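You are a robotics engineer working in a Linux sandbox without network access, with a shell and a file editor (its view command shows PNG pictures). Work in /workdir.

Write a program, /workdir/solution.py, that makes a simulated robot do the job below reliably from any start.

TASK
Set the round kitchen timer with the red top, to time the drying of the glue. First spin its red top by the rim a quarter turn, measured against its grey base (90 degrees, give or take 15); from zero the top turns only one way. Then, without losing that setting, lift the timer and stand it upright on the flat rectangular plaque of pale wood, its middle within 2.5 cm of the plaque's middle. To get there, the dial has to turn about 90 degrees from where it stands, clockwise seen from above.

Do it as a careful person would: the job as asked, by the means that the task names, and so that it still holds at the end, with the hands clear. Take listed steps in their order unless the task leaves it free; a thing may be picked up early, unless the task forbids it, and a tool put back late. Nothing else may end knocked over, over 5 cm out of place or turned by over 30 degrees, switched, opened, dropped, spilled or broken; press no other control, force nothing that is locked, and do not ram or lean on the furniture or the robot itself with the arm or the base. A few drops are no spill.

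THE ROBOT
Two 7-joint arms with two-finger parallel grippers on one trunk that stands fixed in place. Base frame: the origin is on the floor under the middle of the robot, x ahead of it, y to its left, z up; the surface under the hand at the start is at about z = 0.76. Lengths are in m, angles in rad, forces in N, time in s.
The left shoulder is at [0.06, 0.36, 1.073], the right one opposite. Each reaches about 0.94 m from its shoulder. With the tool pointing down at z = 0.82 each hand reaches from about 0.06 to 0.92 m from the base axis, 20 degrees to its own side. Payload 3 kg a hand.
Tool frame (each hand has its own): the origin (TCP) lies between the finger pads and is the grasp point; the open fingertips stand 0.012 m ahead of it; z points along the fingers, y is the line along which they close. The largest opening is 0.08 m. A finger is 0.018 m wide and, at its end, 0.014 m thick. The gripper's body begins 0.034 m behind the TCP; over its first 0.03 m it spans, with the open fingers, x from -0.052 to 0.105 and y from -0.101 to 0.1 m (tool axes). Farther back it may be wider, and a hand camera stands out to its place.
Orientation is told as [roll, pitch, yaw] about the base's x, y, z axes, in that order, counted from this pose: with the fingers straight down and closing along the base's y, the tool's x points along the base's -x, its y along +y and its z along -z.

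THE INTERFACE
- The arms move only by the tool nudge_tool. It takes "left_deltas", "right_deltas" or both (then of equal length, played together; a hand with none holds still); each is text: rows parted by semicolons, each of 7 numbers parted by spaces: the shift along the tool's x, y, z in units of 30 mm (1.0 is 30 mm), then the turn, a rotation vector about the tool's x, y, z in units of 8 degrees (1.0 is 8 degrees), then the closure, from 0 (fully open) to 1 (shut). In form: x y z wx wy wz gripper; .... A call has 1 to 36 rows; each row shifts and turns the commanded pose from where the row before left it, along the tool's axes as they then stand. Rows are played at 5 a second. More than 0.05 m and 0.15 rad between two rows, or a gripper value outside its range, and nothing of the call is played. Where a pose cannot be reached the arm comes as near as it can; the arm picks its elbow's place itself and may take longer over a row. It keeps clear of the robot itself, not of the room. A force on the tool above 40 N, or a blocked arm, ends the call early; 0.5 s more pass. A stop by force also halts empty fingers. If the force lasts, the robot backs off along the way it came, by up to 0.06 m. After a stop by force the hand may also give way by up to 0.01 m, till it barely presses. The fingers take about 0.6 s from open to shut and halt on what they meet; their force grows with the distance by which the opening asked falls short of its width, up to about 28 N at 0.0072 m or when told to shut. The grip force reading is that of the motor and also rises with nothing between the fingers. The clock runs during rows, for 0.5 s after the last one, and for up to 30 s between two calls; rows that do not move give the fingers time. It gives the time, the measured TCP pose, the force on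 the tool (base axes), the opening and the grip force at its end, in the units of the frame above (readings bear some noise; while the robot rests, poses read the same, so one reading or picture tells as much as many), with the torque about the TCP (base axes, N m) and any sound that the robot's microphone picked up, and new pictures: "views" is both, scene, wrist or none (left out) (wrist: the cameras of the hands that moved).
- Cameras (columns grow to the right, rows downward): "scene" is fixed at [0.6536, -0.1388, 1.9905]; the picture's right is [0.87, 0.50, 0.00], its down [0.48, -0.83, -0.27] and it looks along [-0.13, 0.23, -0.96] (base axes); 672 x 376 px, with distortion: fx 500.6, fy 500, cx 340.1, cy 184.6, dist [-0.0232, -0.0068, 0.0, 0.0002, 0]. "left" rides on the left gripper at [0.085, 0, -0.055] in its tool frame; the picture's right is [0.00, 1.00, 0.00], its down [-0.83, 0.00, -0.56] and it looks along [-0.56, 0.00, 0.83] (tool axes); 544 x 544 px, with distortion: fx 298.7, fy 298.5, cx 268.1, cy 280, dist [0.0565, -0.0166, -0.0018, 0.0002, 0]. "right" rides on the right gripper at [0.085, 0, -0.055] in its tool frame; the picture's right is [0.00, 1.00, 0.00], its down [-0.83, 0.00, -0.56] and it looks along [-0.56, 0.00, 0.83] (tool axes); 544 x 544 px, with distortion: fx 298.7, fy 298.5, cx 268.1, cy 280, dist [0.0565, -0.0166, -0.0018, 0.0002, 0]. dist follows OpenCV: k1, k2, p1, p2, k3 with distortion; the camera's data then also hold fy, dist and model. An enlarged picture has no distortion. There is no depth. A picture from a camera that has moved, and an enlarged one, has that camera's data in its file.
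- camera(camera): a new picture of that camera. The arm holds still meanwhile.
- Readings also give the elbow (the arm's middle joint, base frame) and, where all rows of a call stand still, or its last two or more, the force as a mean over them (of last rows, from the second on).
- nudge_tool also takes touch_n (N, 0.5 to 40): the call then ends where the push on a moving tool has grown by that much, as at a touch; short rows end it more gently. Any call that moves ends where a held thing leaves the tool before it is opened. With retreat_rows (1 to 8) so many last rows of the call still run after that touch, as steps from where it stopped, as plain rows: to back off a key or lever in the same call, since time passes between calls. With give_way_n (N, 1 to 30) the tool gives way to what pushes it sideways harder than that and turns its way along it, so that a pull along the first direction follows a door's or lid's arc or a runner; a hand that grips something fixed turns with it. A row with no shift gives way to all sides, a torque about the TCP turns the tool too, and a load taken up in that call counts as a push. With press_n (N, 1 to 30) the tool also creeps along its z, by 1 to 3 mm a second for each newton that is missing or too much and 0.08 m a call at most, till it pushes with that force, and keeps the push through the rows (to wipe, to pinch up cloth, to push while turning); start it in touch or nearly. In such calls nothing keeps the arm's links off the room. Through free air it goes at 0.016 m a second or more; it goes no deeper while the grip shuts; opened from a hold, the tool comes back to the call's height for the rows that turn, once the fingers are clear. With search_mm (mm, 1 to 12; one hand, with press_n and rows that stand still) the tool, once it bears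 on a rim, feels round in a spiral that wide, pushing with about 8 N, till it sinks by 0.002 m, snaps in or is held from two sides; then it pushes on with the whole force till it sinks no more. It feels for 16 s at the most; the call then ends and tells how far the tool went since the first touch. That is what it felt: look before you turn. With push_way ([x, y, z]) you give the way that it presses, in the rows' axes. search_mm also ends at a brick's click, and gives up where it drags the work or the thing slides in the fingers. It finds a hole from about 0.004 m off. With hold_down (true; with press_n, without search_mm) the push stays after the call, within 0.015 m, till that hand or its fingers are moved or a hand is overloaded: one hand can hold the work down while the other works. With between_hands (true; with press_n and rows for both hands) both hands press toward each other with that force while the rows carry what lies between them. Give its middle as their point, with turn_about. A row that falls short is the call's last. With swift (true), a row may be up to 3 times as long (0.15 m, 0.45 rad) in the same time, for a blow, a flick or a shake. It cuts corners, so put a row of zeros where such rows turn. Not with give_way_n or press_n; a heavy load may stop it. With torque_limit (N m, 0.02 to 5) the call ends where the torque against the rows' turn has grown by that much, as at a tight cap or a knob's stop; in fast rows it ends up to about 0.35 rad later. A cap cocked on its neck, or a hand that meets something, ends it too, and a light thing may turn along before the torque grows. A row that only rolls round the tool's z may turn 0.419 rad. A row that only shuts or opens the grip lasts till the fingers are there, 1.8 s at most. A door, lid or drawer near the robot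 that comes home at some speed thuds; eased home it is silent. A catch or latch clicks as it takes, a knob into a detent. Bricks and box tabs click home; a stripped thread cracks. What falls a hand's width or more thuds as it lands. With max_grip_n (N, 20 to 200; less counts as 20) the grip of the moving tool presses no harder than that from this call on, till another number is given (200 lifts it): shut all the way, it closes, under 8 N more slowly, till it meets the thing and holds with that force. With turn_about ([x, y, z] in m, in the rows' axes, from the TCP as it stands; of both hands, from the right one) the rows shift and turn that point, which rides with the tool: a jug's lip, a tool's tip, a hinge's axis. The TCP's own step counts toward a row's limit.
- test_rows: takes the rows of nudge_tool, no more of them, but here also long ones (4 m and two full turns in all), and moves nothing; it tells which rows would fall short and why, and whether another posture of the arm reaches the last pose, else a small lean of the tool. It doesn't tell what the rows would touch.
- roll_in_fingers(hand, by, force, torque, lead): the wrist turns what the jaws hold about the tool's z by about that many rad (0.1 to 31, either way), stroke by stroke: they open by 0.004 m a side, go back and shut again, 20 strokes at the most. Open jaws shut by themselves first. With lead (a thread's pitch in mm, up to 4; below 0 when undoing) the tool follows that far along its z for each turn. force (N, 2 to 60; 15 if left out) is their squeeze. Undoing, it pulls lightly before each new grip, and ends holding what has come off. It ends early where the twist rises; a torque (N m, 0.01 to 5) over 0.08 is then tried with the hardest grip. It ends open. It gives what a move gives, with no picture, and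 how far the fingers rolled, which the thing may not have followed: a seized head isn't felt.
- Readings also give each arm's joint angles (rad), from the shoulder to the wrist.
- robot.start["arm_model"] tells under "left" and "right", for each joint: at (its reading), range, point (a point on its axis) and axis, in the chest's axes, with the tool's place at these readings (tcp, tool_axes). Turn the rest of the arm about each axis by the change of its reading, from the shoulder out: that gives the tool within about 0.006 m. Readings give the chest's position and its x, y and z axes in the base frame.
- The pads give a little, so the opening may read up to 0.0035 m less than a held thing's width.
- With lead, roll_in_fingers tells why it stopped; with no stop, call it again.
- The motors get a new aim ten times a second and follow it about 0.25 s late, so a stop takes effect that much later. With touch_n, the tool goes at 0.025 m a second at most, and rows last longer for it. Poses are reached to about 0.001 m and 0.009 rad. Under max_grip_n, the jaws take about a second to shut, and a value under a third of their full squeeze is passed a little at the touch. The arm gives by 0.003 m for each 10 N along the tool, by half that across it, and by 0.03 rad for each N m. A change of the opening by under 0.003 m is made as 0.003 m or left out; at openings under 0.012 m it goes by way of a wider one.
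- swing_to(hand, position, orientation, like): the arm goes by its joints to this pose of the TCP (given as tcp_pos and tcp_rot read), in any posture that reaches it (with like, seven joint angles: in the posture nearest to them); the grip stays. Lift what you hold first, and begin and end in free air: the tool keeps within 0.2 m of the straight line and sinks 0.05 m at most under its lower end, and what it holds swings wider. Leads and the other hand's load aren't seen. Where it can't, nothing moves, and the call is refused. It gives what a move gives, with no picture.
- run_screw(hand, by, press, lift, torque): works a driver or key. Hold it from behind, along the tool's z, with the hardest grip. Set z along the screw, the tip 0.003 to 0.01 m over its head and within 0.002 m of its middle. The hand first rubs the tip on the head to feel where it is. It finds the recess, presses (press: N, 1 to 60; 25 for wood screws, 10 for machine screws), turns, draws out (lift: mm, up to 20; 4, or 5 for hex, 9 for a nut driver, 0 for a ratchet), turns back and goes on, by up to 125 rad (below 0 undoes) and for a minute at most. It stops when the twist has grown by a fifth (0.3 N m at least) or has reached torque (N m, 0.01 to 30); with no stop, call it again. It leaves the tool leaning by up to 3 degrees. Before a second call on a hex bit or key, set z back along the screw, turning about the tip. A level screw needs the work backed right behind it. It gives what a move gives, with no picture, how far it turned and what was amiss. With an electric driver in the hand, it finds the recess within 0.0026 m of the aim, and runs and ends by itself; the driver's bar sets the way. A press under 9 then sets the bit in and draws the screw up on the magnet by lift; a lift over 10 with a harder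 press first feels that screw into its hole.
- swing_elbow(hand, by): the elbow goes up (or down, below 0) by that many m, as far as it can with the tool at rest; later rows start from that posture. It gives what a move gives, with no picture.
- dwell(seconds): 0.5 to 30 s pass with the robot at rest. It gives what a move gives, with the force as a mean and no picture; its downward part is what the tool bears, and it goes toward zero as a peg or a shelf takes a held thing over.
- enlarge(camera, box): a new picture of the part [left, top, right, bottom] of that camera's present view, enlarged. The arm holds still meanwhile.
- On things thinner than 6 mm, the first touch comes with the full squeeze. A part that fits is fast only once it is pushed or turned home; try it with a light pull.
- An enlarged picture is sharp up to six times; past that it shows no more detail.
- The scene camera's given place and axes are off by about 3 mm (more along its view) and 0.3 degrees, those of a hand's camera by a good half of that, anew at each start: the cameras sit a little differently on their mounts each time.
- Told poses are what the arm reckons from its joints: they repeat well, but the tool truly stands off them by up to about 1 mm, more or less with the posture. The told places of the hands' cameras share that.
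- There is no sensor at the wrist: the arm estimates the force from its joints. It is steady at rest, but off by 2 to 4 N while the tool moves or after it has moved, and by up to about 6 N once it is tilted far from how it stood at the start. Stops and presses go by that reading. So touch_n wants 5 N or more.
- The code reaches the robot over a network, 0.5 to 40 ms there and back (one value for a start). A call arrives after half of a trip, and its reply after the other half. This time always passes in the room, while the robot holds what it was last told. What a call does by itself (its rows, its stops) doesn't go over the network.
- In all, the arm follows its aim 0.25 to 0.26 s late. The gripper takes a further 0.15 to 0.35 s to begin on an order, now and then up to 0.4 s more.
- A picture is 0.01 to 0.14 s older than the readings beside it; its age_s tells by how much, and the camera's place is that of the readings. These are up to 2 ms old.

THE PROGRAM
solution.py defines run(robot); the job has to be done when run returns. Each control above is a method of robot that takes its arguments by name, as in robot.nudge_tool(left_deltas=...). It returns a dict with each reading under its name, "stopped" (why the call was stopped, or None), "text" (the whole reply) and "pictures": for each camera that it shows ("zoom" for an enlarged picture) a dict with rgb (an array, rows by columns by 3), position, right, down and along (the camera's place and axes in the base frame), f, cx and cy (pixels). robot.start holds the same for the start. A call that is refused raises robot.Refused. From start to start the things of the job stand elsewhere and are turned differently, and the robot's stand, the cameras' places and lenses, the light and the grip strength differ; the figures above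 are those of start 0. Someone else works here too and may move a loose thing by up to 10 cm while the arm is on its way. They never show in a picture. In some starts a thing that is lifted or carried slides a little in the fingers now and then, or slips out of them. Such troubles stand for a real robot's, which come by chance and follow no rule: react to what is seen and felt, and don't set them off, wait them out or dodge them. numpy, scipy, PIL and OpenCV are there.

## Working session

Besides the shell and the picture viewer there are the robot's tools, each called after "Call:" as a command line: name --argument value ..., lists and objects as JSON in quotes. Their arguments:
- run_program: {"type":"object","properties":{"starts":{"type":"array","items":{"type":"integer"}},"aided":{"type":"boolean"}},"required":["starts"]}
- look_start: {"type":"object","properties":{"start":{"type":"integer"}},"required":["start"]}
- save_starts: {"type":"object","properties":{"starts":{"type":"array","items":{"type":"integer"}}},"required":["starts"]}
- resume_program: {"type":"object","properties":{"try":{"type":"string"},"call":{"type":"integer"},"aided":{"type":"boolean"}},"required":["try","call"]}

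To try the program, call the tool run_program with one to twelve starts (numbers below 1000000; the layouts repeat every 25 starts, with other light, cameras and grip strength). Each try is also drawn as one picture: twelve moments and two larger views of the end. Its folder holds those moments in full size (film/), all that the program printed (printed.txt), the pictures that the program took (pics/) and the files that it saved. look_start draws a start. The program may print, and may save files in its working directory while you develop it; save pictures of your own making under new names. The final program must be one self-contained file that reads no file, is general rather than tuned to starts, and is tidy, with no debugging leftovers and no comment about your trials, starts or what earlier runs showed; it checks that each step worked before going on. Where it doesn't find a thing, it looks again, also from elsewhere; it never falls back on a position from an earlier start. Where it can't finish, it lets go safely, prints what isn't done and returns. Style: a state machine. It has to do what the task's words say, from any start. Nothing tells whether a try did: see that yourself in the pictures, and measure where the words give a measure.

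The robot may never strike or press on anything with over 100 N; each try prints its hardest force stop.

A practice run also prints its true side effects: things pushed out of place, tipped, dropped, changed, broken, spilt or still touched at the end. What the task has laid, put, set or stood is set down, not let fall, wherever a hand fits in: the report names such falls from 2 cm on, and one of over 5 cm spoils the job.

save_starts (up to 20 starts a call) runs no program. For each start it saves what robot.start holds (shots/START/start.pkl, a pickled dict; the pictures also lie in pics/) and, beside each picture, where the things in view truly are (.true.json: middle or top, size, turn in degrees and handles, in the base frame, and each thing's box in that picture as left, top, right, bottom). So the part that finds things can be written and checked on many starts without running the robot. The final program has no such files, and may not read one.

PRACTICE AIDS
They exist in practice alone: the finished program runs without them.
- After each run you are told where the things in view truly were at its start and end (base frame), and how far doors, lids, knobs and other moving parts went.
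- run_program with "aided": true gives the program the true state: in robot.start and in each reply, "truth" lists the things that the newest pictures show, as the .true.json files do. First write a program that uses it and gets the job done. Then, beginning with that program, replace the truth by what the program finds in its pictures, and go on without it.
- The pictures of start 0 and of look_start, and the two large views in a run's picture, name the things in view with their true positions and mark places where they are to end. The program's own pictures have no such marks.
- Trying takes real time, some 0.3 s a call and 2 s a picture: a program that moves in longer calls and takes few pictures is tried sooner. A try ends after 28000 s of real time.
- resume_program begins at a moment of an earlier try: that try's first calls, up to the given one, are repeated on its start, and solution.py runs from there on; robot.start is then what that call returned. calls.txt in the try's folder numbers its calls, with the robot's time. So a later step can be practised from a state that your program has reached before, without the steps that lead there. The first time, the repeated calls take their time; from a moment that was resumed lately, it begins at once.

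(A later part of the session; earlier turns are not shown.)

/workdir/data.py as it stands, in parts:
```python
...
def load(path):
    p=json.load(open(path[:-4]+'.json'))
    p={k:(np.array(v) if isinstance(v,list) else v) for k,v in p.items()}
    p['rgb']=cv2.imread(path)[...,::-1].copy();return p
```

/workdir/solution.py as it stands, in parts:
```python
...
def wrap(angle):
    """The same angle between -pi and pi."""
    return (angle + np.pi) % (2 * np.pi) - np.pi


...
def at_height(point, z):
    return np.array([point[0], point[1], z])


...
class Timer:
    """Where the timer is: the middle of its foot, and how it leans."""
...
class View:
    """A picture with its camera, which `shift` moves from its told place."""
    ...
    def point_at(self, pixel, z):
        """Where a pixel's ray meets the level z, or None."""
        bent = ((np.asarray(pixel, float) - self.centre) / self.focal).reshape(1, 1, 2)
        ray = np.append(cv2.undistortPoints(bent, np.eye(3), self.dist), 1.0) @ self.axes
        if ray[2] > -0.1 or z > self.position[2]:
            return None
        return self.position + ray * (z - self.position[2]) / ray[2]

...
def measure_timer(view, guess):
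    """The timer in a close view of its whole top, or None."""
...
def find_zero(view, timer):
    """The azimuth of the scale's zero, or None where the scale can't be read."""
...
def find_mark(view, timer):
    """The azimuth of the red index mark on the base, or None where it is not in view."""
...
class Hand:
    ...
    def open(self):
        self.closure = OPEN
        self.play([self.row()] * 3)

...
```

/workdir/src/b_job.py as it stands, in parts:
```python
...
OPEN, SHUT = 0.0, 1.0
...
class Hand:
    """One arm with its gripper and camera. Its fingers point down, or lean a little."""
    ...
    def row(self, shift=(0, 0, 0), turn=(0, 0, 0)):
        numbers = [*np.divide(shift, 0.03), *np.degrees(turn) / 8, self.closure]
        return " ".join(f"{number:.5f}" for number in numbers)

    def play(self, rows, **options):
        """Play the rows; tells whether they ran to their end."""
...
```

Call:
run_program --starts '[100,101,102,103,104,105,106,107,108,109,110,111]' --aided false

```text
start 100: the program ran to its end; ended at 69 s after 62 calls; force stops 0; side effects: none; picture: runs/015_start100/film.png
truly, at the start (base frame, m): dial middle [0.581, 0.292, 0.808], turned to 0.0 degrees (shut 0.0, open 355.0); kitchen timer middle [0.581, 0.292, 0.777], turned -124.0 degrees; wooden plaque middle [0.465, -0.042, 0.764], turned 173.0 degrees; sanding block middle [0.83, -0.18, 0.775], turned 0.0 degrees; wooden craft stick middle [0.76, 0.105, 0.761], turned -4.0 degrees; large wooden heart middle [0.909, 0.04, 0.761], turned -85.0 degrees; art brush middle [0.97, -0.106, 0.765], turned 0.0 degrees; art brush middle [0.97, -0.078, 0.765], turned 0.0 degrees; art brush middle [0.97, -0.05, 0.765], turned 0.0 degrees; sponge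 middle [1.0, -0.185, 0.776]; low spacer block middle [0.763, 0.401, 0.768], turned -97.0 degrees
truly, at the end (base frame, m): dial middle [0.464, -0.04, 0.817], turned to 95.2 degrees (shut 0.0, open 355.0); kitchen timer middle [0.464, -0.04, 0.786], turned -130.0 degrees; wooden plaque middle [0.466, -0.042, 0.764], turned 173.0 degrees; wooden craft stick middle [0.76, 0.105, 0.761], turned -4.0 degrees
truly, parts that move: dial turns from 0 (shut) to 355 (open) degrees: 0 at the start, 0 to 97.2 on the way, 95.2 at the end
Done: the dial reads 95 degrees, and the timer stands 2 mm from the middle of the plaque.

start 101: the program ran to its end; ended at 83 s after 65 calls; force stops 0; side effects: none; picture: runs/015_start101/film.png
truly, at the start (base frame, m): dial middle [0.461, 0.021, 0.808], turned to 0.0 degrees (shut 0.0, open 355.0); kitchen timer middle [0.461, 0.021, 0.777], turned 163.0 degrees; wooden plaque middle [0.468, -0.149, 0.764], turned 132.0 degrees; glass mixing mat middle [0.663, 0.218, 0.762], turned -90.0 degrees; low spacer block middle [0.663, 0.351, 0.768], turned -97.0 degrees; wooden craft stick middle [0.66, 0.055, 0.761], turned -4.0 degrees; sanding block middle [0.73, -0.23, 0.775], turned 0.0 degrees; vintage label card middle [0.72, 0.412, 0.76], turned -91.0 degrees; sprig of pearl buds middle [0.8, 0.324, 0.765], turned -90.0 degrees; rolled paper rose middle [0.819, 0.331, 0.768], turned -90.0 degrees; black fine-liner pen middle [0.843, 0.165, 0.765], turned -180.0 degrees; white daisy middle [0.767, 0.425, 0.769], turned -90.0 degrees; peach daisy middle [0.846, 0.304, 0.784], turned -90.0 degrees; coral ranunculus middle [0.756, 0.455, 0.777], turned -90.0 degrees; pen cap middle [0.844, 0.11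, 0.765], turned -180.0 degrees; white rosebud middle [0.846, 0.342, 0.774], turned -90.0 degrees
truly, at the end (base frame, m): dial middle [0.467, -0.152, 0.817], turned to 92.7 degrees (shut 0.0, open 355.0); kitchen timer middle [0.467, -0.152, 0.786], turned 158.0 degrees; wooden plaque middle [0.468, -0.149, 0.764], turned 132.0 degrees; wooden craft stick middle [0.66, 0.055, 0.761], turned -4.0 degrees; large wooden heart middle [0.809, -0.01, 0.761], turned -85.0 degrees; art brush middle [0.87, -0.156, 0.765], turned 0.0 degrees; art brush middle [0.87, -0.128, 0.765], turned 0.0 degrees
truly, parts that move: dial turns from 0 (shut) to 355 (open) degrees: 0 at the start, 0 to 97 on the way, 92.7 at the end
Done: the dial reads 94 degrees, and the timer stands 3 mm from the middle of the plaque.

start 102: the program ran to its end; ended at 79 s after 61 calls; force stops 0; side effects: none; picture: runs/015_start102/film.png
truly, at the start (base frame, m): dial middle [0.513, 0.145, 0.808], turned to 0.0 degrees (shut 0.0, open 355.0); kitchen timer middle [0.513, 0.145, 0.777], turned 24.0 degrees; wooden plaque middle [0.526, -0.094, 0.764], turned 141.0 degrees; glass mixing mat middle [0.763, 0.218, 0.762], turned -90.0 degrees; low spacer block middle [0.763, 0.351, 0.768], turned -97.0 degrees; wooden craft stick middle [0.76, 0.055, 0.761], turned -4.0 degrees; vintage label card middle [0.82, 0.411, 0.76], turned -91.0 degrees; white daisy middle [0.867, 0.425, 0.769], turned -90.0 degrees; sprig of pearl buds middle [0.9, 0.324, 0.765], turned -90.0 degrees; sanding block middle [0.83, -0.23, 0.775], turned 0.0 degrees; rolled paper rose middle [0.919, 0.331, 0.768], turned -90.0 degrees; peach daisy middle [0.946, 0.304, 0.784], turned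 -90.0 degrees; white rosebud middle [0.946, 0.342, 0.774], turned -90.0 degrees; black fine-liner pen middle [0.943, 0.165, 0.765], turned 180.0 degrees
truly, at the end (base frame, m): dial middle [0.524, -0.094, 0.817], turned to 93.7 degrees (shut 0.0, open 355.0); kitchen timer middle [0.524, -0.094, 0.786], turned 18.0 degrees; wooden plaque middle [0.527, -0.095, 0.764], turned 141.0 degrees; wooden craft stick middle [0.76, 0.055, 0.761], turned -4.0 degrees; sanding block middle [0.83, -0.23, 0.775], turned 0.0 degrees; glass mixing mat middle [0.763, 0.218, 0.762], turned -90.0 degrees
truly, parts that move: dial turns from 0 (shut) to 355 (open) degrees: 0 at the start, 0 to 97.5 on the way, 93.7 at the end
Done: the dial reads 94 degrees, and the timer stands 2 mm from the middle of the plaque.

start 103: the program ran to its end; ended at 90 s after 79 calls; force stops 0; side effects: none; picture: runs/015_start103/film.png
truly, at the start (base frame, m): dial middle [0.402, 0.185, 0.808], turned to 0.0 degrees (shut 0.0, open 355.0); kitchen timer middle [0.402, 0.185, 0.777], turned -136.0 degrees; wooden plaque middle [0.577, -0.124, 0.764], turned 33.0 degrees; glass mixing mat middle [0.713, 0.268, 0.762], turned -90.0 degrees; low spacer block middle [0.713, 0.401, 0.768], turned -97.0 degrees; wooden craft stick middle [0.71, 0.105, 0.761], turned -4.0 degrees; vintage label card middle [0.77, 0.462, 0.76], turned -91.0 degrees; sanding block middle [0.78, -0.18, 0.775], turned 0.0 degrees; white daisy middle [0.817, 0.475, 0.769], turned -90.0 degrees; sprig of pearl buds middle [0.85, 0.374, 0.765], turned -90.0 degrees; rolled paper rose middle [0.869, 0.381, 0.768], turned -90.0 degrees
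truly, at the end (base frame, m): dial middle [0.577, -0.124, 0.817], turned to 96.4 degrees (shut 0.0, open 355.0); kitchen timer middle [0.577, -0.124, 0.786], turned -139.0 degrees; wooden plaque middle [0.577, -0.124, 0.764], turned 33.0 degrees; sanding block middle [0.78, -0.18, 0.775], turned 0.0 degrees; wooden craft stick middle [0.71, 0.105, 0.761], turned -4.0 degrees; large wooden heart middle [0.859, 0.04, 0.761], turned -85.0 degrees; art brush middle [0.92, -0.106, 0.765], turned 0.0 degrees; art brush middle [0.92, -0.078, 0.765], turned 0.0 degrees; art brush middle [0.92, -0.05, 0.765], turned 0.0 degrees; sponge middle [0.95, -0.185, 0.776]
truly, parts that move: dial turns from 0 (shut) to 355 (open) degrees: 0 at the start, 0 to 99.4 on the way, 96.4 at the end
Done: the dial reads 97 degrees, and the timer stands 1 mm from the middle of the plaque.

start 104: the program ran to its end; ended at 78 s after 64 calls; force stops 0; side effects: none; picture: runs/015_start104/film.png
truly, at the start (base frame, m): dial middle [0.472, 0.03, 0.808], turned to 0.0 degrees (shut 0.0, open 355.0); kitchen timer middle [0.472, 0.03, 0.777], turned 158.0 degrees; wooden plaque middle [0.545, -0.099, 0.764], turned 54.0 degrees; sanding block middle [0.78, -0.23, 0.775], turned 0.0 degrees; low spacer block middle [0.713, 0.351, 0.768], turned -97.0 degrees; glass mixing mat middle [0.713, 0.218, 0.762], turned -90.0 degrees; vintage label card middle [0.77, 0.412, 0.76], turned -91.0 degrees; coral ranunculus middle [0.806, 0.455, 0.777], turned -90.0 degrees; white daisy middle [0.817, 0.425, 0.769], turned -90.0 degrees; sprig of pearl buds middle [0.85, 0.324, 0.765], turned -90.0 degrees; wooden craft stick middle [0.71, 0.055, 0.761], turned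 -4.0 degrees; rolled paper rose middle [0.869, 0.331, 0.768], turned -90.0 degrees; peach daisy middle [0.896, 0.304, 0.784], turned -90.0 degrees; white rosebud middle [0.896, 0.342, 0.774], turned -90.0 degrees; peach daisy middle [0.898, 0.418, 0.777], turned -90.0 degrees; large wooden heart middle [0.859, -0.01, 0.761], turned -85.0 degrees
truly, at the end (base frame, m): dial middle [0.545, -0.1, 0.817], turned to 91.1 degrees (shut 0.0, open 355.0); kitchen timer middle [0.545, -0.1, 0.786], turned 151.0 degrees; wooden plaque middle [0.546, -0.099, 0.764], turned 54.0 degrees; wooden craft stick middle [0.71, 0.055, 0.761], turned -4.0 degrees; sanding block middle [0.78, -0.23, 0.775], turned 0.0 degrees; large wooden heart middle [0.859, -0.01, 0.761], turned -85.0 degrees; glass mixing mat middle [0.713, 0.218, 0.762], turned -90.0 degrees; art brush middle [0.92, -0.128, 0.765], turned 0.0 degrees; art brush middle [0.92, -0.1, 0.765], turned 0.0 degrees; art brush middle [0.92, -0.156, 0.765], turned 0.0 degrees
truly, parts that move: dial turns from 0 (shut) to 355 (open) degrees: 0 at the start, 0 to 95.1 on the way, 91.1 at the end
Done: the dial reads 92 degrees, and the timer stands 1 mm from the middle of the plaque.

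start 105: the program ran to its end; ended at 70 s after 60 calls; force stops 0; side effects: none; picture: runs/015_start105/film.png
truly, at the start (base frame, m): dial middle [0.495, 0.313, 0.808], turned to 0.0 degrees (shut 0.0, open 355.0); kitchen timer middle [0.495, 0.313, 0.777], turned -137.0 degrees; wooden plaque middle [0.553, -0.072, 0.764], turned 14.0 degrees; wooden craft stick middle [0.76, 0.105, 0.761], turned -4.0 degrees; low spacer block middle [0.763, 0.401, 0.768], turned -97.0 degrees; sanding block middle [0.83, -0.18, 0.775], turned 0.0 degrees; glass mixing mat middle [0.763, 0.268, 0.762], turned -90.0 degrees; large wooden heart middle [0.909, 0.04, 0.761], turned -85.0 degrees; vintage label card middle [0.82, 0.462, 0.76], turned -91.0 degrees; coral ranunculus middle [0.856, 0.505, 0.777], turned -90.0 degrees; white daisy middle [0.867, 0.475, 0.769], turned -90.0 degrees
truly, at the end (base frame, m): dial middle [0.551, -0.071, 0.817], turned to 97.9 degrees (shut 0.0, open 355.0); kitchen timer middle [0.551, -0.071, 0.786], turned -139.0 degrees; wooden plaque middle [0.553, -0.072, 0.764], turned 14.0 degrees; wooden craft stick middle [0.76, 0.105, 0.761], turned -4.0 degrees; sanding block middle [0.83, -0.18, 0.775], turned 0.0 degrees; large wooden heart middle [0.909, 0.04, 0.761], turned -85.0 degrees; glass mixing mat middle [0.763, 0.268, 0.762], turned -90.0 degrees
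truly, parts that move: dial turns from 0 (shut) to 355 (open) degrees: 0 at the start, 0 to 100.8 on the way, 97.9 at the end
Done: the dial reads 99 degrees, and the timer stands 5 mm from the middle of the plaque.

start 106: the program ran to its end; ended at 65 s after 60 calls; force stops 0; side effects: none; picture: runs/015_start106/film.png
truly, at the start (base frame, m): dial middle [0.494, 0.307, 0.808], turned to 0.0 degrees (shut 0.0, open 355.0); kitchen timer middle [0.494, 0.307, 0.777], turned -177.0 degrees; wooden plaque middle [0.525, -0.037, 0.764], turned 36.0 degrees; sanding block middle [0.73, -0.18, 0.775], turned 0.0 degrees; wooden craft stick middle [0.66, 0.105, 0.761], turned -4.0 degrees; low spacer block middle [0.663, 0.401, 0.768], turned -97.0 degrees; large wooden heart middle [0.809, 0.04, 0.761], turned -85.0 degrees; art brush middle [0.87, -0.05, 0.765], turned 0.0 degrees; vintage label card middle [0.72, 0.462, 0.76], turned -91.0 degrees; art brush middle [0.87, -0.078, 0.765], turned 0.0 degrees; art brush middle [0.87, -0.106, 0.765], turned 0.0 degrees; coral ranunculus middle [0.756, 0.505, 0.777], turned -90.0 degrees; glass mixing mat middle [0.663, 0.268, 0.762], turned -90.0 degrees; white daisy middle [0.767, 0.475, 0.769], turned -90.0 degrees; pen cap middle [0.844, 0.16, 0.765], turned -180.0 degrees; sponge middle [0.9, -0.185, 0.776]
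truly, at the end (base frame, m): dial middle [0.523, -0.035, 0.817], turned to 95.5 degrees (shut 0.0, open 355.0); kitchen timer middle [0.523, -0.035, 0.786], turned 177.0 degrees; wooden plaque middle [0.525, -0.037, 0.764], turned 36.0 degrees; wooden craft stick middle [0.66, 0.105, 0.761], turned -4.0 degrees; sanding block middle [0.73, -0.18, 0.775], turned 0.0 degrees; large wooden heart middle [0.809, 0.04, 0.761], turned -85.0 degrees; glass mixing mat middle [0.663, 0.268, 0.762], turned -90.0 degrees; art brush middle [0.87, -0.05, 0.765], turned 0.0 degrees; art brush middle [0.87, -0.078, 0.765], turned 0.0 degrees; art brush middle [0.87, -0.106, 0.765], turned 0.0 degrees; pen cap middle [0.844, 0.16, 0.765], turned -180.0 degrees; sponge middle [0.9, -0.185, 0.776]; black fine-liner pen middle [0.843, 0.215, 0.765], turned -180.0 degrees; tin of gilding wax middle [0.92, 0.1, 0.768], turned -90.0 degrees
truly, parts that move: dial turns from 0 (shut) to 355 (open) degrees: 0 at the start, 0 to 97.8 on the way, 95.5 at the end
Done: the dial reads 96 degrees, and the timer stands 5 mm from the middle of the plaque.

start 107: the program ran to its end; ended at 98 s after 99 calls; force stops 0; side effects: none; picture: runs/015_start107/film.png
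truly, at the start (base frame, m): dial middle [0.533, 0.218, 0.808], turned to 0.0 degrees (shut 0.0, open 355.0); kitchen timer middle [0.533, 0.218, 0.777], turned -31.0 degrees; wooden plaque middle [0.633, -0.05, 0.764], turned -32.0 degrees; sanding block middle [0.83, -0.23, 0.775], turned 0.0 degrees; low spacer block middle [0.763, 0.351, 0.768], turned -97.0 degrees; wooden craft stick middle [0.76, 0.055, 0.761], turned -4.0 degrees; vintage label card middle [0.82, 0.411, 0.76], turned -91.0 degrees; glass mixing mat middle [0.763, 0.218, 0.762], turned -90.0 degrees; coral ranunculus middle [0.856, 0.455, 0.777], turned -90.0 degrees
truly, at the end (base frame, m): dial middle [0.631, -0.051, 0.817], turned to 93.7 degrees (shut 0.0, open 355.0); kitchen timer middle [0.631, -0.051, 0.786], turned -132.0 degrees; wooden plaque middle [0.634, -0.051, 0.764], turned -32.0 degrees; wooden craft stick middle [0.76, 0.055, 0.761], turned -4.0 degrees; sanding block middle [0.83, -0.23, 0.775], turned 0.0 degrees; glass mixing mat middle [0.763, 0.218, 0.762], turned -90.0 degrees; large wooden heart middle [0.909, -0.01, 0.761], turned -85.0 degrees; pen cap middle [0.944, 0.11, 0.765], turned 180.0 degrees; art brush middle [0.97, -0.1, 0.765], turned 0.0 degrees; art brush middle [0.97, -0.128, 0.765], turned 0.0 degrees; art brush middle [0.97, -0.156, 0.765], turned 0.0 degrees; black fine-liner pen middle [0.943, 0.165, 0.765], turned 180.0 degrees
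truly, parts that move: dial turns from 0 (shut) to 355 (open) degrees: 0 at the start, 0 to 95.7 on the way, 93.7 at the end
Done: the dial reads 94 degrees, and the timer stands 1 mm from the middle of the plaque.

start 108: the program ran to its end; ended at 70 s after 74 calls; force stops 0; side effects: none; picture: runs/015_start108/film.png
truly, at the start (base frame, m): dial middle [0.46, 0.198, 0.808], turned to 0.0 degrees (shut 0.0, open 355.0); kitchen timer middle [0.46, 0.198, 0.777], turned 36.0 degrees; wooden plaque middle [0.584, -0.134, 0.764], turned 132.0 degrees; sanding block middle [0.78, -0.23, 0.775], turned 0.0 degrees; wooden craft stick middle [0.71, 0.055, 0.761], turned -4.0 degrees; low spacer block middle [0.713, 0.351, 0.768], turned -97.0 degrees; glass mixing mat middle [0.713, 0.218, 0.762], turned -90.0 degrees; large wooden heart middle [0.859, -0.01, 0.761], turned -85.0 degrees; art brush middle [0.92, -0.128, 0.765], turned 0.0 degrees; art brush middle [0.92, -0.1, 0.765], turned 0.0 degrees; art brush middle [0.92, -0.156, 0.765], turned 0.0 degrees; vintage label card middle [0.77, 0.412, 0.76], turned -91.0 degrees; sponge middle [0.95, -0.235, 0.776]; pen cap middle [0.894, 0.11, 0.765], turned -180.0 degrees
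truly, at the end (base frame, m): dial middle [0.584, -0.135, 0.817], turned to 94.0 degrees (shut 0.0, open 355.0); kitchen timer middle [0.584, -0.135, 0.786], turned 33.0 degrees; wooden plaque middle [0.584, -0.133, 0.764], turned 132.0 degrees; wooden craft stick middle [0.71, 0.055, 0.761], turned -4.0 degrees; large wooden heart middle [0.859, -0.01, 0.761], turned -85.0 degrees; art brush middle [0.92, -0.156, 0.765], turned 0.0 degrees; art brush middle [0.92, -0.128, 0.765], turned 0.0 degrees; art brush middle [0.92, -0.1, 0.765], turned 0.0 degrees; sponge middle [0.95, -0.235, 0.776]; glass mixing mat middle [0.713, 0.218, 0.762], turned -90.0 degrees; pen cap middle [0.894, 0.11, 0.765], turned -180.0 degrees
truly, parts that move: dial turns from 0 (shut) to 355 (open) degrees: 0 at the start, 0 to 97.6 on the way, 94 at the end
Done: the dial reads 94 degrees, and the timer stands 3 mm from the middle of the plaque.

start 109: the program ran to its end; ended at 75 s after 72 calls; force stops 0; side effects: none; picture: runs/015_start109/film.png
truly, at the start (base frame, m): dial middle [0.468, -0.007, 0.808], turned to 0.0 degrees (shut 0.0, open 355.0); kitchen timer middle [0.468, -0.007, 0.777], turned -83.0 degrees; wooden plaque middle [0.561, 0.057, 0.764], turned 89.0 degrees; sanding block middle [0.83, -0.23, 0.775], turned 0.0 degrees; glass mixing mat middle [0.763, 0.218, 0.762], turned -90.0 degrees; wooden craft stick middle [0.76, 0.055, 0.761], turned -4.0 degrees; low spacer block middle [0.763, 0.351, 0.768], turned -97.0 degrees
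truly, at the end (base frame, m): dial middle [0.558, 0.058, 0.817], turned to 96.9 degrees (shut 0.0, open 355.0); kitchen timer middle [0.558, 0.058, 0.786], turned -102.0 degrees; wooden plaque middle [0.561, 0.057, 0.764], turned 89.0 degrees; wooden craft stick middle [0.76, 0.055, 0.761], turned -4.0 degrees; glass mixing mat middle [0.763, 0.218, 0.762], turned -90.0 degrees; low spacer block middle [0.763, 0.351, 0.768], turned -97.0 degrees; large wooden heart middle [0.909, -0.01, 0.761], turned -85.0 degrees; pen cap middle [0.944, 0.11, 0.765], turned 180.0 degrees; black fine-liner pen middle [0.943, 0.165, 0.765], turned 180.0 degrees
truly, parts that move: dial turns from 0 (shut) to 355 (open) degrees: 0 at the start, 0 to 99.3 on the way, 96.9 at the end
Done: the dial reads 97 degrees, and the timer stands 4 mm from the middle of the plaque.

start 110: the program ran to its end; ended at 83 s after 65 calls; force stops 0; side effects: none; picture: runs/015_start110/film.png
truly, at the start (base frame, m): dial middle [0.462, 0.213, 0.808], turned to 0.0 degrees (shut 0.0, open 355.0); kitchen timer middle [0.462, 0.213, 0.777], turned -145.0 degrees; wooden plaque middle [0.65, -0.14, 0.764], turned -44.0 degrees; sanding block middle [0.83, -0.18, 0.775], turned 0.0 degrees; low spacer block middle [0.763, 0.401, 0.768], turned -97.0 degrees; glass mixing mat middle [0.763, 0.268, 0.762], turned -90.0 degrees; vintage label card middle [0.82, 0.461, 0.76], turned -91.0 degrees; wooden craft stick middle [0.76, 0.105, 0.761], turned -4.0 degrees; sponge middle [1.0, -0.185, 0.776]; art brush middle [0.97, -0.106, 0.765], turned 0.0 degrees; art brush middle [0.97, -0.078, 0.765], turned 0.0 degrees; large wooden heart middle [0.909, 0.04, 0.761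], turned -85.0 degrees; art brush middle [0.97, -0.05, 0.765], turned 0.0 degrees; coral ranunculus middle [0.856, 0.505, 0.777], turned -90.0 degrees; white daisy middle [0.867, 0.475, 0.769], turned -90.0 degrees; sprig of pearl buds middle [0.9, 0.374, 0.765], turned -90.0 degrees
truly, at the end (base frame, m): dial middle [0.65, -0.142, 0.817], turned to 92.9 degrees (shut 0.0, open 355.0); kitchen timer middle [0.65, -0.142, 0.786], turned -152.0 degrees; wooden plaque middle [0.65, -0.14, 0.764], turned -44.0 degrees; sanding block middle [0.83, -0.18, 0.775], turned 0.0 degrees; wooden craft stick middle [0.76, 0.105, 0.761], turned -4.0 degrees; art brush middle [0.97, -0.106, 0.765], turned 0.0 degrees; large wooden heart middle [0.909, 0.04, 0.761], turned -85.0 degrees; art brush middle [0.97, -0.078, 0.765], turned 0.0 degrees; sponge middle [1.0, -0.185, 0.776]; art brush middle [0.97, -0.05, 0.765], turned 0.0 degrees
truly, parts that move: dial turns from 0 (shut) to 355 (open) degrees: 0 at the start, 0 to 96.7 on the way, 92.9 at the end
Done: the dial reads 94 degrees, and the timer stands 1 mm from the middle of the plaque.

start 111: the program ran to its end; ended at 56 s after 58 calls; force stops 0; side effects: none; picture: runs/015_start111/film.png
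truly, at the start (base frame, m): dial middle [0.46, 0.143, 0.808], turned to 0.0 degrees (shut 0.0, open 355.0); kitchen timer middle [0.46, 0.143, 0.777], turned -164.0 degrees; wooden plaque middle [0.426, -0.049, 0.764], turned -88.0 degrees; low spacer block middle [0.713, 0.351, 0.768], turned -97.0 degrees; glass mixing mat middle [0.713, 0.218, 0.762], turned -90.0 degrees; vintage label card middle [0.77, 0.412, 0.76], turned -91.0 degrees; sanding block middle [0.78, -0.23, 0.775], turned 0.0 degrees; coral ranunculus middle [0.806, 0.455, 0.777], turned -90.0 degrees; white daisy middle [0.817, 0.425, 0.769], turned -90.0 degrees; wooden craft stick middle [0.71, 0.055, 0.761], turned -4.0 degrees; sprig of pearl buds middle [0.85, 0.324, 0.765], turned -90.0 degrees; rolled paper rose middle [0.869, 0.331, 0.768], turned -90.0 degrees; white rosebud middle [0.896, 0.342, 0.774], turned -90.0 degrees; peach daisy middle [0.896, 0.304, 0.784], turned -90.0 degrees; peach daisy middle [0.898, 0.418, 0.777], turned -90.0 degrees; tall support block middle [0.805, 0.639, 0.853], turned -90.0 degrees
truly, at the end (base frame, m): dial middle [0.426, -0.048, 0.817], turned to 86.6 degrees (shut 0.0, open 355.0); kitchen timer middle [0.426, -0.048, 0.786], turned -179.0 degrees; wooden plaque middle [0.427, -0.05, 0.764], turned -88.0 degrees; wooden craft stick middle [0.71, 0.055, 0.761], turned -4.0 degrees; glass mixing mat middle [0.713, 0.218, 0.762], turned -90.0 degrees; sanding block middle [0.78, -0.23, 0.775], turned 0.0 degrees
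truly, parts that move: dial turns from 0 (shut) to 355 (open) degrees: 0 at the start, 0 to 88.4 on the way, 86.6 at the end
Done: the dial reads 87 degrees, and the timer stands 1 mm from the middle of the plaque.
```

```bash
cd /workdir && cut -c1-170 runs/015_start107/calls.txt | head -110
```

```text
1 1.9 s nudge_tool
2 4.9 s nudge_tool
3 4.9 s camera
4 9.3 s nudge_tool
5 9.3 s camera
6 11.7 s nudge_tool
7 11.7 s camera
8 11.7 s enlarge
9 15.4 s nudge_tool
10 15.4 s camera
11 15.4 s enlarge
12 16.4 s nudge_tool
13 16.4 s camera
14 16.4 s enlarge
15 16.4 s camera
16 16.4 s enlarge
17 22.6 s nudge_tool
18 22.6 s camera
19 22.6 s enlarge
20 24.1 s nudge_tool
21 26.6 s nudge_tool
22 26.6 s camera
23 27.7 s nudge_tool
24 29.0 s nudge_tool
25 29.9 s nudge_tool
26 29.9 s camera
27 29.9 s enlarge
28 31.1 s nudge_tool
29 31.1 s camera
30 31.1 s enlarge
31 31.1 s camera
32 31.1 s enlarge
33 32.1 s nudge_tool
34 34.5 s nudge_tool
35 34.5 s camera
36 36.9 s nudge_tool
37 39.6 s nudge_tool
38 41.6 s nudge_tool
39 42.9 s nudge_tool
40 43.8 s nudge_tool
41 44.7 s nudge_tool
42 44.8 s camera
43 44.8 s enlarge
44 44.8 s camera
45 44.8 s enlarge
46 48.8 s nudge_tool
47 48.8 s camera
48 48.8 s enlarge
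49 50.7 s nudge_tool
50 53.1 s nudge_tool
51 53.1 s camera
52 55.2 s nudge_tool
53 57.4 s nudge_tool
54 59.3 s nudge_tool
55 60.6 s nudge_tool
56 61.5 s nudge_tool
57 62.4 s nudge_tool
58 62.4 s camera
59 62.5 s enlarge
60 62.5 s camera
61 62.5 s enlarge
62 64.6 s nudge_tool
63 67.0 s nudge_tool
64 67.0 s camera
65 69.6 s nudge_tool
66 71.8 s nudge_tool
67 73.8 s nudge_tool
68 75.1 s nudge_tool
69 76.0 s nudge_tool
70 76.9 s nudge_tool
71 76.9 s camera
72 76.9 s enlarge
73 77.0 s camera
74 77.0 s enlarge
75 77.9 s nudge_tool
76 81.0 s nudge_tool
77 81.0 s camera
78 82.5 s nudge_tool
79 83.8 s nudge_tool
80 83.8 s camera
81 85.4 s nudge_tool
82 85.4 s camera
83 86.9 s nudge_tool
84 86.9 s camera
85 88.4 s nudge_tool
86 88.4 s camera
87 88.4 s camera
88 91.2 s nudge_tool
89 91.2 s camera
90 92.7 s nudge_tool
91 94.0 s nudge_tool
92 95.0 s nudge_tool
93 95.0 s camera
94 95.0 s enlarge
95 95.0 s camera
96 95.0 s enlarge
97 96.8 s nudge_tool
98 97.7 s nudge_tool
99 97.7 s camera
```

View /workdir/runs/015_start107/film.png

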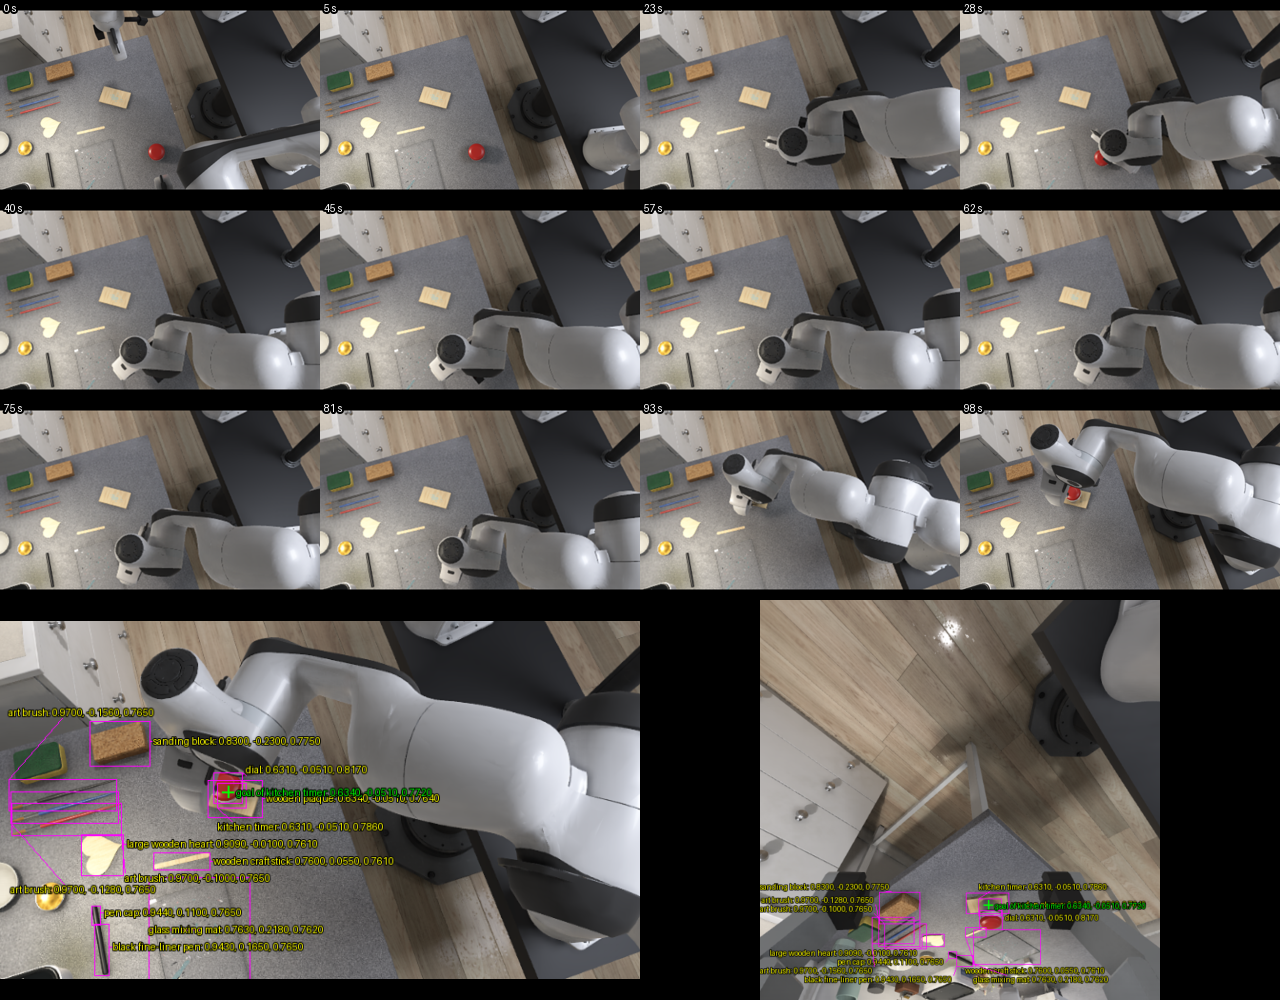

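```bash
cd /workdir && cat > rd.py <<'E'
import sys, json, glob, numpy as np
from PIL import Image
import solution as S
for run in sys.argv[1:]:
    out=[]
    for p in sorted(glob.glob(f'runs/{run}/pics/*_zoom.png')):
        j=json.load(open(p[:-3]+'json')); j['rgb']=np.array(Image.open(p).convert('RGB'))
        v=S.View(j)
        c=v.point_at(v.size/2, 0.80)
        t=S.measure_timer(v, S.Timer(S.at_height(c,0.76)))
        if t is None: out.append(p.split('/')[-1][:3]+' none'); continue
        z,m=S.find_zero(v,t),S.find_mark(v,t)
        d=lambda a:'-' if a is None else f'{np.degrees(a):.0f}'
        out.append(f"{p.split('/')[-1][:3]} {np.round(t.foot*1000).astype(int)} z{d(z)} m{d(m)} s{d(None if z is None or m is None else S.wrap(m-z))}")
    print(run); print('  '+'\n  '.join(out))
E
python3 rd.py 015_start107 015_start103 015_start108 015_start109 015_start111
```

```text
015_start107
  009 [533 215 758] z-122 m- s-
  012 [532 217 758] z-122 m- s-
  015 [532 217 758] z-122 m- s-
  017 [532 217 758] z-122 m- s-
  021 [534 217 758] z-122 m-122 s0
  030 [589 220 758] z-122 m-121 s0
  033 [589 220 759] z-122 m-121 s0
  035 [589 220 759] z-122 m-121 s0
  049 [591 217 759] z137 m- s-
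  051 [591 217 758] z137 m- s-
  054 [592 217 759] z137 m-176 s47
  068 [593 215 758] z83 m143 s61
  070 [593 215 758] z83 m143 s61
  083 [595 214 758] z43 m138 s95
  085 [595 214 758] z43 m138 s95
  108 [631 -53 767] z44 m138 s94
  110 [631 -53 767] z44 m138 s94
015_start103
  010 [400 183 761] z134 m- s-
  013 [403 183 762] z134 m- s-
  016 [403 183 761] z134 m- s-
  019 [403 183 761] z134 m- s-
  023 [400 185 761] z134 m134 s0
  032 [491 203 762] z134 m- s-
  035 [491 203 762] z135 m- s-
  038 [491 203 762] z135 m- s-
  041 [489 206 761] z135 m135 s0
  055 [489 207 761] z33 m- s-
  057 [489 207 761] z33 m- s-
  060 [490 208 761] z33 m132 s99
  084 [ 575 -126  770] z34 m- s-
  086 [ 575 -126  770] z34 m- s-
  089 [ 575 -124  770] z34 m131 s97
015_start108
  010 [460 200 757] z-54 m- s-
  013 [457 198 757] z-54 m-53 s0
  016 [457 198 757] z-54 m-53 s0
  018 [457 198 757] z-54 m-53 s0
  032 [461 203 757] z-155 m- s-
  034 [461 203 757] z-155 m- s-
  037 [457 201 757] z-155 m-58 s97
  051 [463 186 757] z-153 m-57 s95
  055 [463 186 757] z-153 m-57 s96
  057 [463 186 757] z-153 m-57 s96
  080 [ 581 -135  766] z-151 m-57 s94
  082 [ 581 -135  766] z-151 m-57 s94
015_start109
  010 [464  -7 762] z-173 m-173 s0
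  013 [467  -4 762] z-173 m- s-
  016 [467  -4 762] z-173 m- s-
  018 [467  -4 762] z-173 m- s-
  022 [465  -9 762] z-173 m-173 s0
  035 [466  -7 762] z86 m- s-
  037 [466  -7 762] z86 m- s-
  041 [466 -11 762] z86 m171 s85
  054 [465 -11 762] z69 m168 s99
  056 [465 -11 762] z69 m168 s99
  075 [555  61 771] z70 m- s-
  077 [555  61 771] z70 m- s-
  080 [554  57 771] z70 m167 s97
015_start111
  010 [461 142 761] z106 m106 s-0
  013 [461 142 761] z105 m105 s0
  016 [459 144 761] z105 m- s-
  020 [459 144 761] z105 m- s-
  022 [458 144 761] z105 m- s-
  025 [460 142 761] z106 m106 s0
  039 [462 141 761] z3 m91 s88
  041 [462 141 761] z3 m91 s88
  061 [426 -48 770] z4 m91 s87
  063 [426 -48 770] z4 m91 s87
```

```bash
cd /workdir && cp solution.py final_v1.py && cat dev.sh && ./dev.sh && grep -h "turn>" runs/01[0-3]_start*/log.txt | awk '{print}' | head -60
```

```text
#!/bin/bash
cat src/a_vision.py src/b_job.py src/z_dev.py > solution.py
32.5 turn>RELEASE l [516 220 813] y-1.20 g60.8 T[513.5 221.9 760. ] 0 stroke 103.9 F[1.5, -1.2, 17.8]
54.0 turn>RELEASE l [517 217 812] y-0.46 g61.2 T[516.  218.6 760. ] 0 stroke 18.3 F[-2.6, 0.6, 23.3]
25.3 turn>RELEASE r [525 207 813] y-0.01 g60.9 T[522.  203.6 760. ] 0 stroke 103.1 F[2.5, 2.4, 15.3]
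31.2 turn>RELEASE r [458 -88 812] y-0.29 g61.0 T[454.4 -90.  760. ] 0 stroke 103.1 F[3.2, 1.7, 19.0]
26.3 turn>RELEASE l [503 299 812] y-1.02 g61.2 T[500.2 300.3 760. ] 0 stroke 102.8 F[1.7, -0.6, 18.6]
24.5 turn>RELEASE r [660 -86 813] y-0.47 g60.9 T[657.2 -86.7 760. ] 0 stroke 103.3 F[0.3, -1.3, 17.1]
30.4 turn>RELEASE r [360  63 813] y0.06 g60.9 T[357.   60.7 760. ] 0 stroke 102.8 F[3.3, 1.9, 17.5]
54.1 turn>RELEASE r [363  65 813] y0.84 g60.9 T[360.5  62.6 760. ] 0 stroke 13.3 F[2.2, 1.4, 16.9]
76.8 turn>RELEASE r [365  66 813] y0.88 g61.1 T[362.8  64.4 760. ] 0 stroke 8.9 F[0.7, -1.4, 19.2]
99.4 turn>RELEASE r [366  68 813] y0.89 g60.9 T[364.9  66.2 760. ] 0 stroke 7.5 F[-0.5, -3.2, 18.2]
122.5 turn>RELEASE r [367  69 813] y0.90 g60.9 T[365.9  67.5 760. ] 0 stroke 6.9 F[2.8, 0.5, 13.7]
144.7 turn>RELEASE r [369  72 812] y0.89 g61.1 T[367.1  69.2 760. ] 0 stroke 7.5 F[1.1, -0.2, 14.7]
167.2 turn>RELEASE r [370  73 813] y0.89 g60.9 T[368.6  71.4 760. ] 0 stroke 7.2 F[0.0, -3.1, 18.0]
30.9 turn>RELEASE l [582 290 813] y-1.03 g60.8 T[580.1 291.6 760. ] 0 stroke 103.3 F[-1.0, -1.8, 23.1]
44.9 turn>RELEASE l [584 290 813] y-0.28 g60.8 T[582. 290. 760.] 0 stroke 17.2 F[1.7, 0.0, 16.1]
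29.7 turn>RELEASE r [465  22 813] y-0.14 g60.9 T[462.6  20.6 760. ] 0 stroke 103.3 F[-3.6, -6.0, 24.3]
54.0 turn>RELEASE r [468  24 813] y0.65 g60.9 T[465.1  22.2 760. ] 0 stroke 12.2 F[1.2, -1.6, 17.3]
76.6 turn>RELEASE r [471  26 812] y0.68 g60.9 T[468.   23.8 760. ] 0 stroke 8.3 F[3.6, 3.4, 16.1]
99.0 turn>RELEASE r [473  26 813] y0.69 g61.2 T[470.8  25.1 760. ] 0 stroke 7.5 F[-2.3, -1.3, 21.9]
47.3 turn>RELEASE l [474 232 813] y-1.19 g60.8 T[472.5 233.5 760. ] 0 stroke 102.8 F[-1.8, -2.3, 20.9]
33.8 turn>RELEASE r [404 187 814] y0.11 g60.7 T[402.2 184.8 760. ] 0 stroke 103.3 F[-1.6, -3.4, 24.0]
170.9 turn>RELEASE r [554 -73 813] y0.37 g61.0 T[552.  -74.6 760. ] 0 stroke 17.2 F[-1.9, -0.3, 19.3]
189.2 turn>RELEASE r [556 -73 813] y0.45 g61.0 T[553.7 -73.4 760. ] 0 stroke 8.1 F[0.4, 0.8, 18.5]
30.8 turn>RELEASE r [474  32 812] y-0.14 g60.7 T[471.6  30.9 760. ] 0 stroke 103.1 F[-1.3, -8.1, 21.1]
32.3 turn>RELEASE l [498 312 813] y-1.01 g61.3 T[494.5 312.8 760. ] 0 stroke 103.3 F[1.2, -0.3, 22.5]
30.2 turn>RELEASE r [360  62 813] y0.07 g60.9 T[356.9  60.7 760.1] 0 stroke 102.5 F[0.4, -0.8, 18.9]
53.9 turn>RELEASE r [361  64 813] y0.79 g60.9 T[359.8  62.3 760.3] 0 stroke 19.3 F[-0.8, -4.0, 20.2]
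31.7 turn>RELEASE r [502 -25 813] y-0.25 g60.9 T[498.3 -26.6 760.2] 0 stroke 103.2 F[0.9, -1.2, 22.2]
36.2 turn>RELEASE r [452 252 814] y0.11 g60.7 T[449.6 248.1 760.2] 0 stroke 102.7 F[1.4, 0.8, 19.2]
30.6 turn>RELEASE l [497 306 813] y0.46 g61.0 T[495.2 306.1 759.9] 0 stroke 103.0 F[-0.3, -1.6, -0.9] STOP row 8 (left hand): the force on the tool passed its limit a
54.5 turn>RELEASE l [501 304 812] y-0.94 g61.3 T[499.1 305.3 760.1] 0 stroke 94.0 F[2.9, -3.2, 15.0]
72.1 turn>RELEASE l [506 301 812] y-0.44 g60.8 T[502.6 302.9 760.2] 0 stroke 36.0 F[2.3, -2.6, 14.2]
91.7 turn>RELEASE l [508 299 813] y-0.29 g61.0 T[505.7 300.6 760.1] 0 stroke 18.2 F[-1.1, -3.4, 18.4]
31.4 turn>RELEASE l [536 216 812] y-1.19 g60.9 T[533.5 216.4 759.6] 0 stroke 103.0 F[-4.5, 1.4, 22.0]
27.4 turn>RELEASE r [502 267 813] y0.07 g61.1 T[498.9 263.7 760. ] 0 stroke 102.8 F[2.2, -0.1, 18.0]
27.9 turn>RELEASE l [469  -9 813] y-1.63 g60.9 T[467.6  -6.4 760. ] 0 stroke 102.8 F[-4.9, -2.1, 23.1]
33.9 turn>RELEASE r [464 216 813] y0.06 g61.3 T[461.5 213.3 760.2] 0 stroke 103.3 F[1.6, -0.2, 19.6]
29.9 turn>RELEASE l [461 142 813] y0.18 g60.7 T[459.6 142.7 759.8] 0 stroke 102.8 F[-0.6, 0.5, -0.2] STOP row 8 (left hand): the force on the tool passed its limit a
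51.2 turn>RELEASE l [464 140 814] y-1.34 g60.9 T[461.2 142.  759.9] 0 stroke 96.8 F[1.7, -2.3, 14.8]
64.8 turn>RELEASE l [464 138 812] y-0.77 g60.9 T[463.1 138.9 759.9] 0 stroke 30.5 F[-4.3, -0.5, 22.5]
32.3 turn>RELEASE l [643  28 813] y-1.41 g61.0 T[639.8  30.7 760. ] 0 stroke 103.2 F[0.6, -0.1, 17.9]
30.9 turn>RELEASE l [573 226 811] y-1.15 g61.0 T[570.  226.7 759.9] 0 stroke 103.5 F[-0.5, 1.1, 22.1]
31.9 turn>RELEASE l [582 290 812] y-1.03 g61.2 T[580.  291.5 759.8] 0 stroke 103.0 F[-2.2, -6.1, 22.2]
45.9 turn>RELEASE l [585 289 812] y-0.31 g61.3 T[581.8 289.5 759.9] 0 stroke 20.5 F[-0.5, -3.3, 18.6]
31.2 turn>RELEASE l [498 304 812] y-1.02 g61.3 T[494.9 306.  759.9] 0 stroke 103.0 F[-3.4, -5.7, 22.2]
48.2 turn>RELEASE l [500 303 812] y-0.29 g61.0 T[498.  302.9 760.1] 0 stroke 19.0 F[0.2, -3.1, 19.0]
31.0 turn>RELEASE l [461 140 812] y-1.40 g60.9 T[459.2 142.9 759.9] 0 stroke 103.0 F[0.2, -2.8, 18.0]
45.3 turn>RELEASE l [462 137 812] y-0.73 g61.4 T[459.9 139.  759.9] 0 stroke 25.8 F[0.7, 2.4, 20.4]
```

Call:
run_program --starts '[107]' --aided false

```text
start 107: the program ran to its end; ended at 69 s after 63 calls; force stops 0; side effects: none; picture: runs/016_start107/film.png
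truly, at the start (base frame, m): dial middle [0.533, 0.218, 0.808], turned to 0.0 degrees (shut 0.0, open 355.0); kitchen timer middle [0.533, 0.218, 0.777], turned -31.0 degrees; wooden plaque middle [0.633, -0.05, 0.764], turned -32.0 degrees; sanding block middle [0.83, -0.23, 0.775], turned 0.0 degrees; low spacer block middle [0.763, 0.351, 0.768], turned -97.0 degrees; wooden craft stick middle [0.76, 0.055, 0.761], turned -4.0 degrees; vintage label card middle [0.82, 0.411, 0.76], turned -91.0 degrees; glass mixing mat middle [0.763, 0.218, 0.762], turned -90.0 degrees; coral ranunculus middle [0.856, 0.455, 0.777], turned -90.0 degrees
truly, at the end (base frame, m): dial middle [0.632, -0.05, 0.817], turned to 85.3 degrees (shut 0.0, open 355.0); kitchen timer middle [0.632, -0.05, 0.786], turned -45.0 degrees; wooden plaque middle [0.634, -0.05, 0.764], turned -32.0 degrees; wooden craft stick middle [0.76, 0.055, 0.761], turned -4.0 degrees; sanding block middle [0.83, -0.23, 0.775], turned 0.0 degrees; glass mixing mat middle [0.763, 0.218, 0.762], turned -90.0 degrees; large wooden heart middle [0.909, -0.01, 0.761], turned -85.0 degrees; pen cap middle [0.944, 0.11, 0.765], turned 180.0 degrees; art brush middle [0.97, -0.1, 0.765], turned 0.0 degrees; art brush middle [0.97, -0.128, 0.765], turned 0.0 degrees; art brush middle [0.97, -0.156, 0.765], turned 0.0 degrees; black fine-liner pen middle [0.943, 0.165, 0.765], turned 180.0 degrees
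truly, parts that move: dial turns from 0 (shut) to 355 (open) degrees: 0 at the start, 0 to 87.9 on the way, 85.3 at the end
Done: the dial reads 86 degrees, and the timer stands 2 mm from the middle of the plaque.
```

```bash
cd /workdir && cat runs/016_start107/log.txt | sed -n 14,30p | cut -c1-230; cat > src/x_probe.py <<'E'


def run(robot):
    h = Hand(robot, 'left')
    def say(tag):
        o = h.reading
        tr = {t['name']: t for t in (o.get('truth') or {}).get('things', [])} if isinstance(o.get('truth'), dict) else {t['name']: t for t in (o.get('truth') or [])}
        d, b = tr.get('dial', {}), tr.get('kitchen timer', {})
        print(tag, f"{o['time']:.1f}", np.round(h.position*1000,1), o['left_tcp_rot'], 'F', o['left_contact_force'], 'T', o['left_wrist_torque'], 'g', h.gap, o['left_gripper_force'], 'dial', d.get('now'), 'base', b.get('centre'), b.get('yaw'), b.get('tilt'), o.get('stopped'))
    say('start')
    h.closure = SHUT
    h.play([h.row()] * 3, max_grip_n=26, views='wrist'); say('shut')
    h.play([h.row()] * 5 + [h.row(turn=(0, 0, np.radians(103) / 6))] * 6, press_n=20, views='wrist'); say('roll')
    h.open(); say('open')
E
cat src/a_vision.py src/b_job.py src/x_probe.py > solution.py
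```

```text
22.5 decide>GRIP_DIAL l [533 216 855] y1.02 g80.0 T[532.8 216.5 760. ] 0
    24.0 n5 {} [533.2 216.6 855.4] rot[0.002, -0.002, 0.602] F[0.0, 0.4, -0.6] g80.0 0.0 
    26.4 n6 {'touch_n': 8} [532.5 216.7 812. ] rot[0.003, -0.002, 0.604] F[1.1, -0.7, 0.6] g80.0 0.1 
    28.9 n3 {'max_grip_n': 26.0} [532.4 216.7 812.1] rot[0.002, -0.002, 0.606] F[1.0, -0.6, 0.1] g61.2 22.6 
28.9 grip_dial>TURN l [532 217 812] y0.61 g61.2 T[532.8 216.5 760. ] 0
    31.6 n11 {'press_n': 20.0} [535.1 216.2 811. ] rot[0.003, -0.003, -1.186] F[-0.4, 2.2, 17.8] g61.0 21.8 
31.6 turn>RELEASE l [535 216 811] y-1.19 g61.0 T[532.8 216.5 760. ] 0 stroke 103.0 F[-0.4, 2.2, 17.8]
    33.5 n3 {} [535.1 216.  810.9] rot[0.003, -0.003, -1.186] F[0.8, -1.0, -1.6] g80.0 0.0 
    34.8 n4 {} [532.3 217.2 846. ] rot[0.0, 0.0, -1.19] F[0.2, -1.8, 0.4] g80.0 0.0 
34.8 release>LOCATE l [532 217 846] y-1.19 g80.0 T[532.8 216.5 760. ] 0
    35.7 n2 {} [532.5 216.5 855. ] rot[0.0, 0.0, -1.19] F[0.9, -2.1, -1.7] g80.0 0.1 
    36.6 n2 {} [532.5 216.6 854.9] rot[0.0, 0.0, -1.19] F[0.7, -2.0, -1.8] g80.0 0.1 
36.6 locate>READ_DIAL l [532 217 855] y-1.19 g80.0 T[535.6 215.3 759.8] 0
    40.6 n17 {} [535.7 215.2 855. ] rot[0.004, 0.0, 0.931] F[0.2, -1.6, -0.3] g80.0 0.1 
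40.6 read_dial>DECIDE l [536 215 855] y0.93 g80.0 T[535.4 215.4 759.7] 0 set 87.0
40.6 decide>GRIP_BODY l [536 215 855] y0.93 g80.0 T[535.4 215.4 759.7] 0
    43.8 n13 {} [535.9 215.  854.9] rot[-0.002, -0.004, -0.574] F[-0.8, 0.0, 0.1] g80.0 0.1 
```

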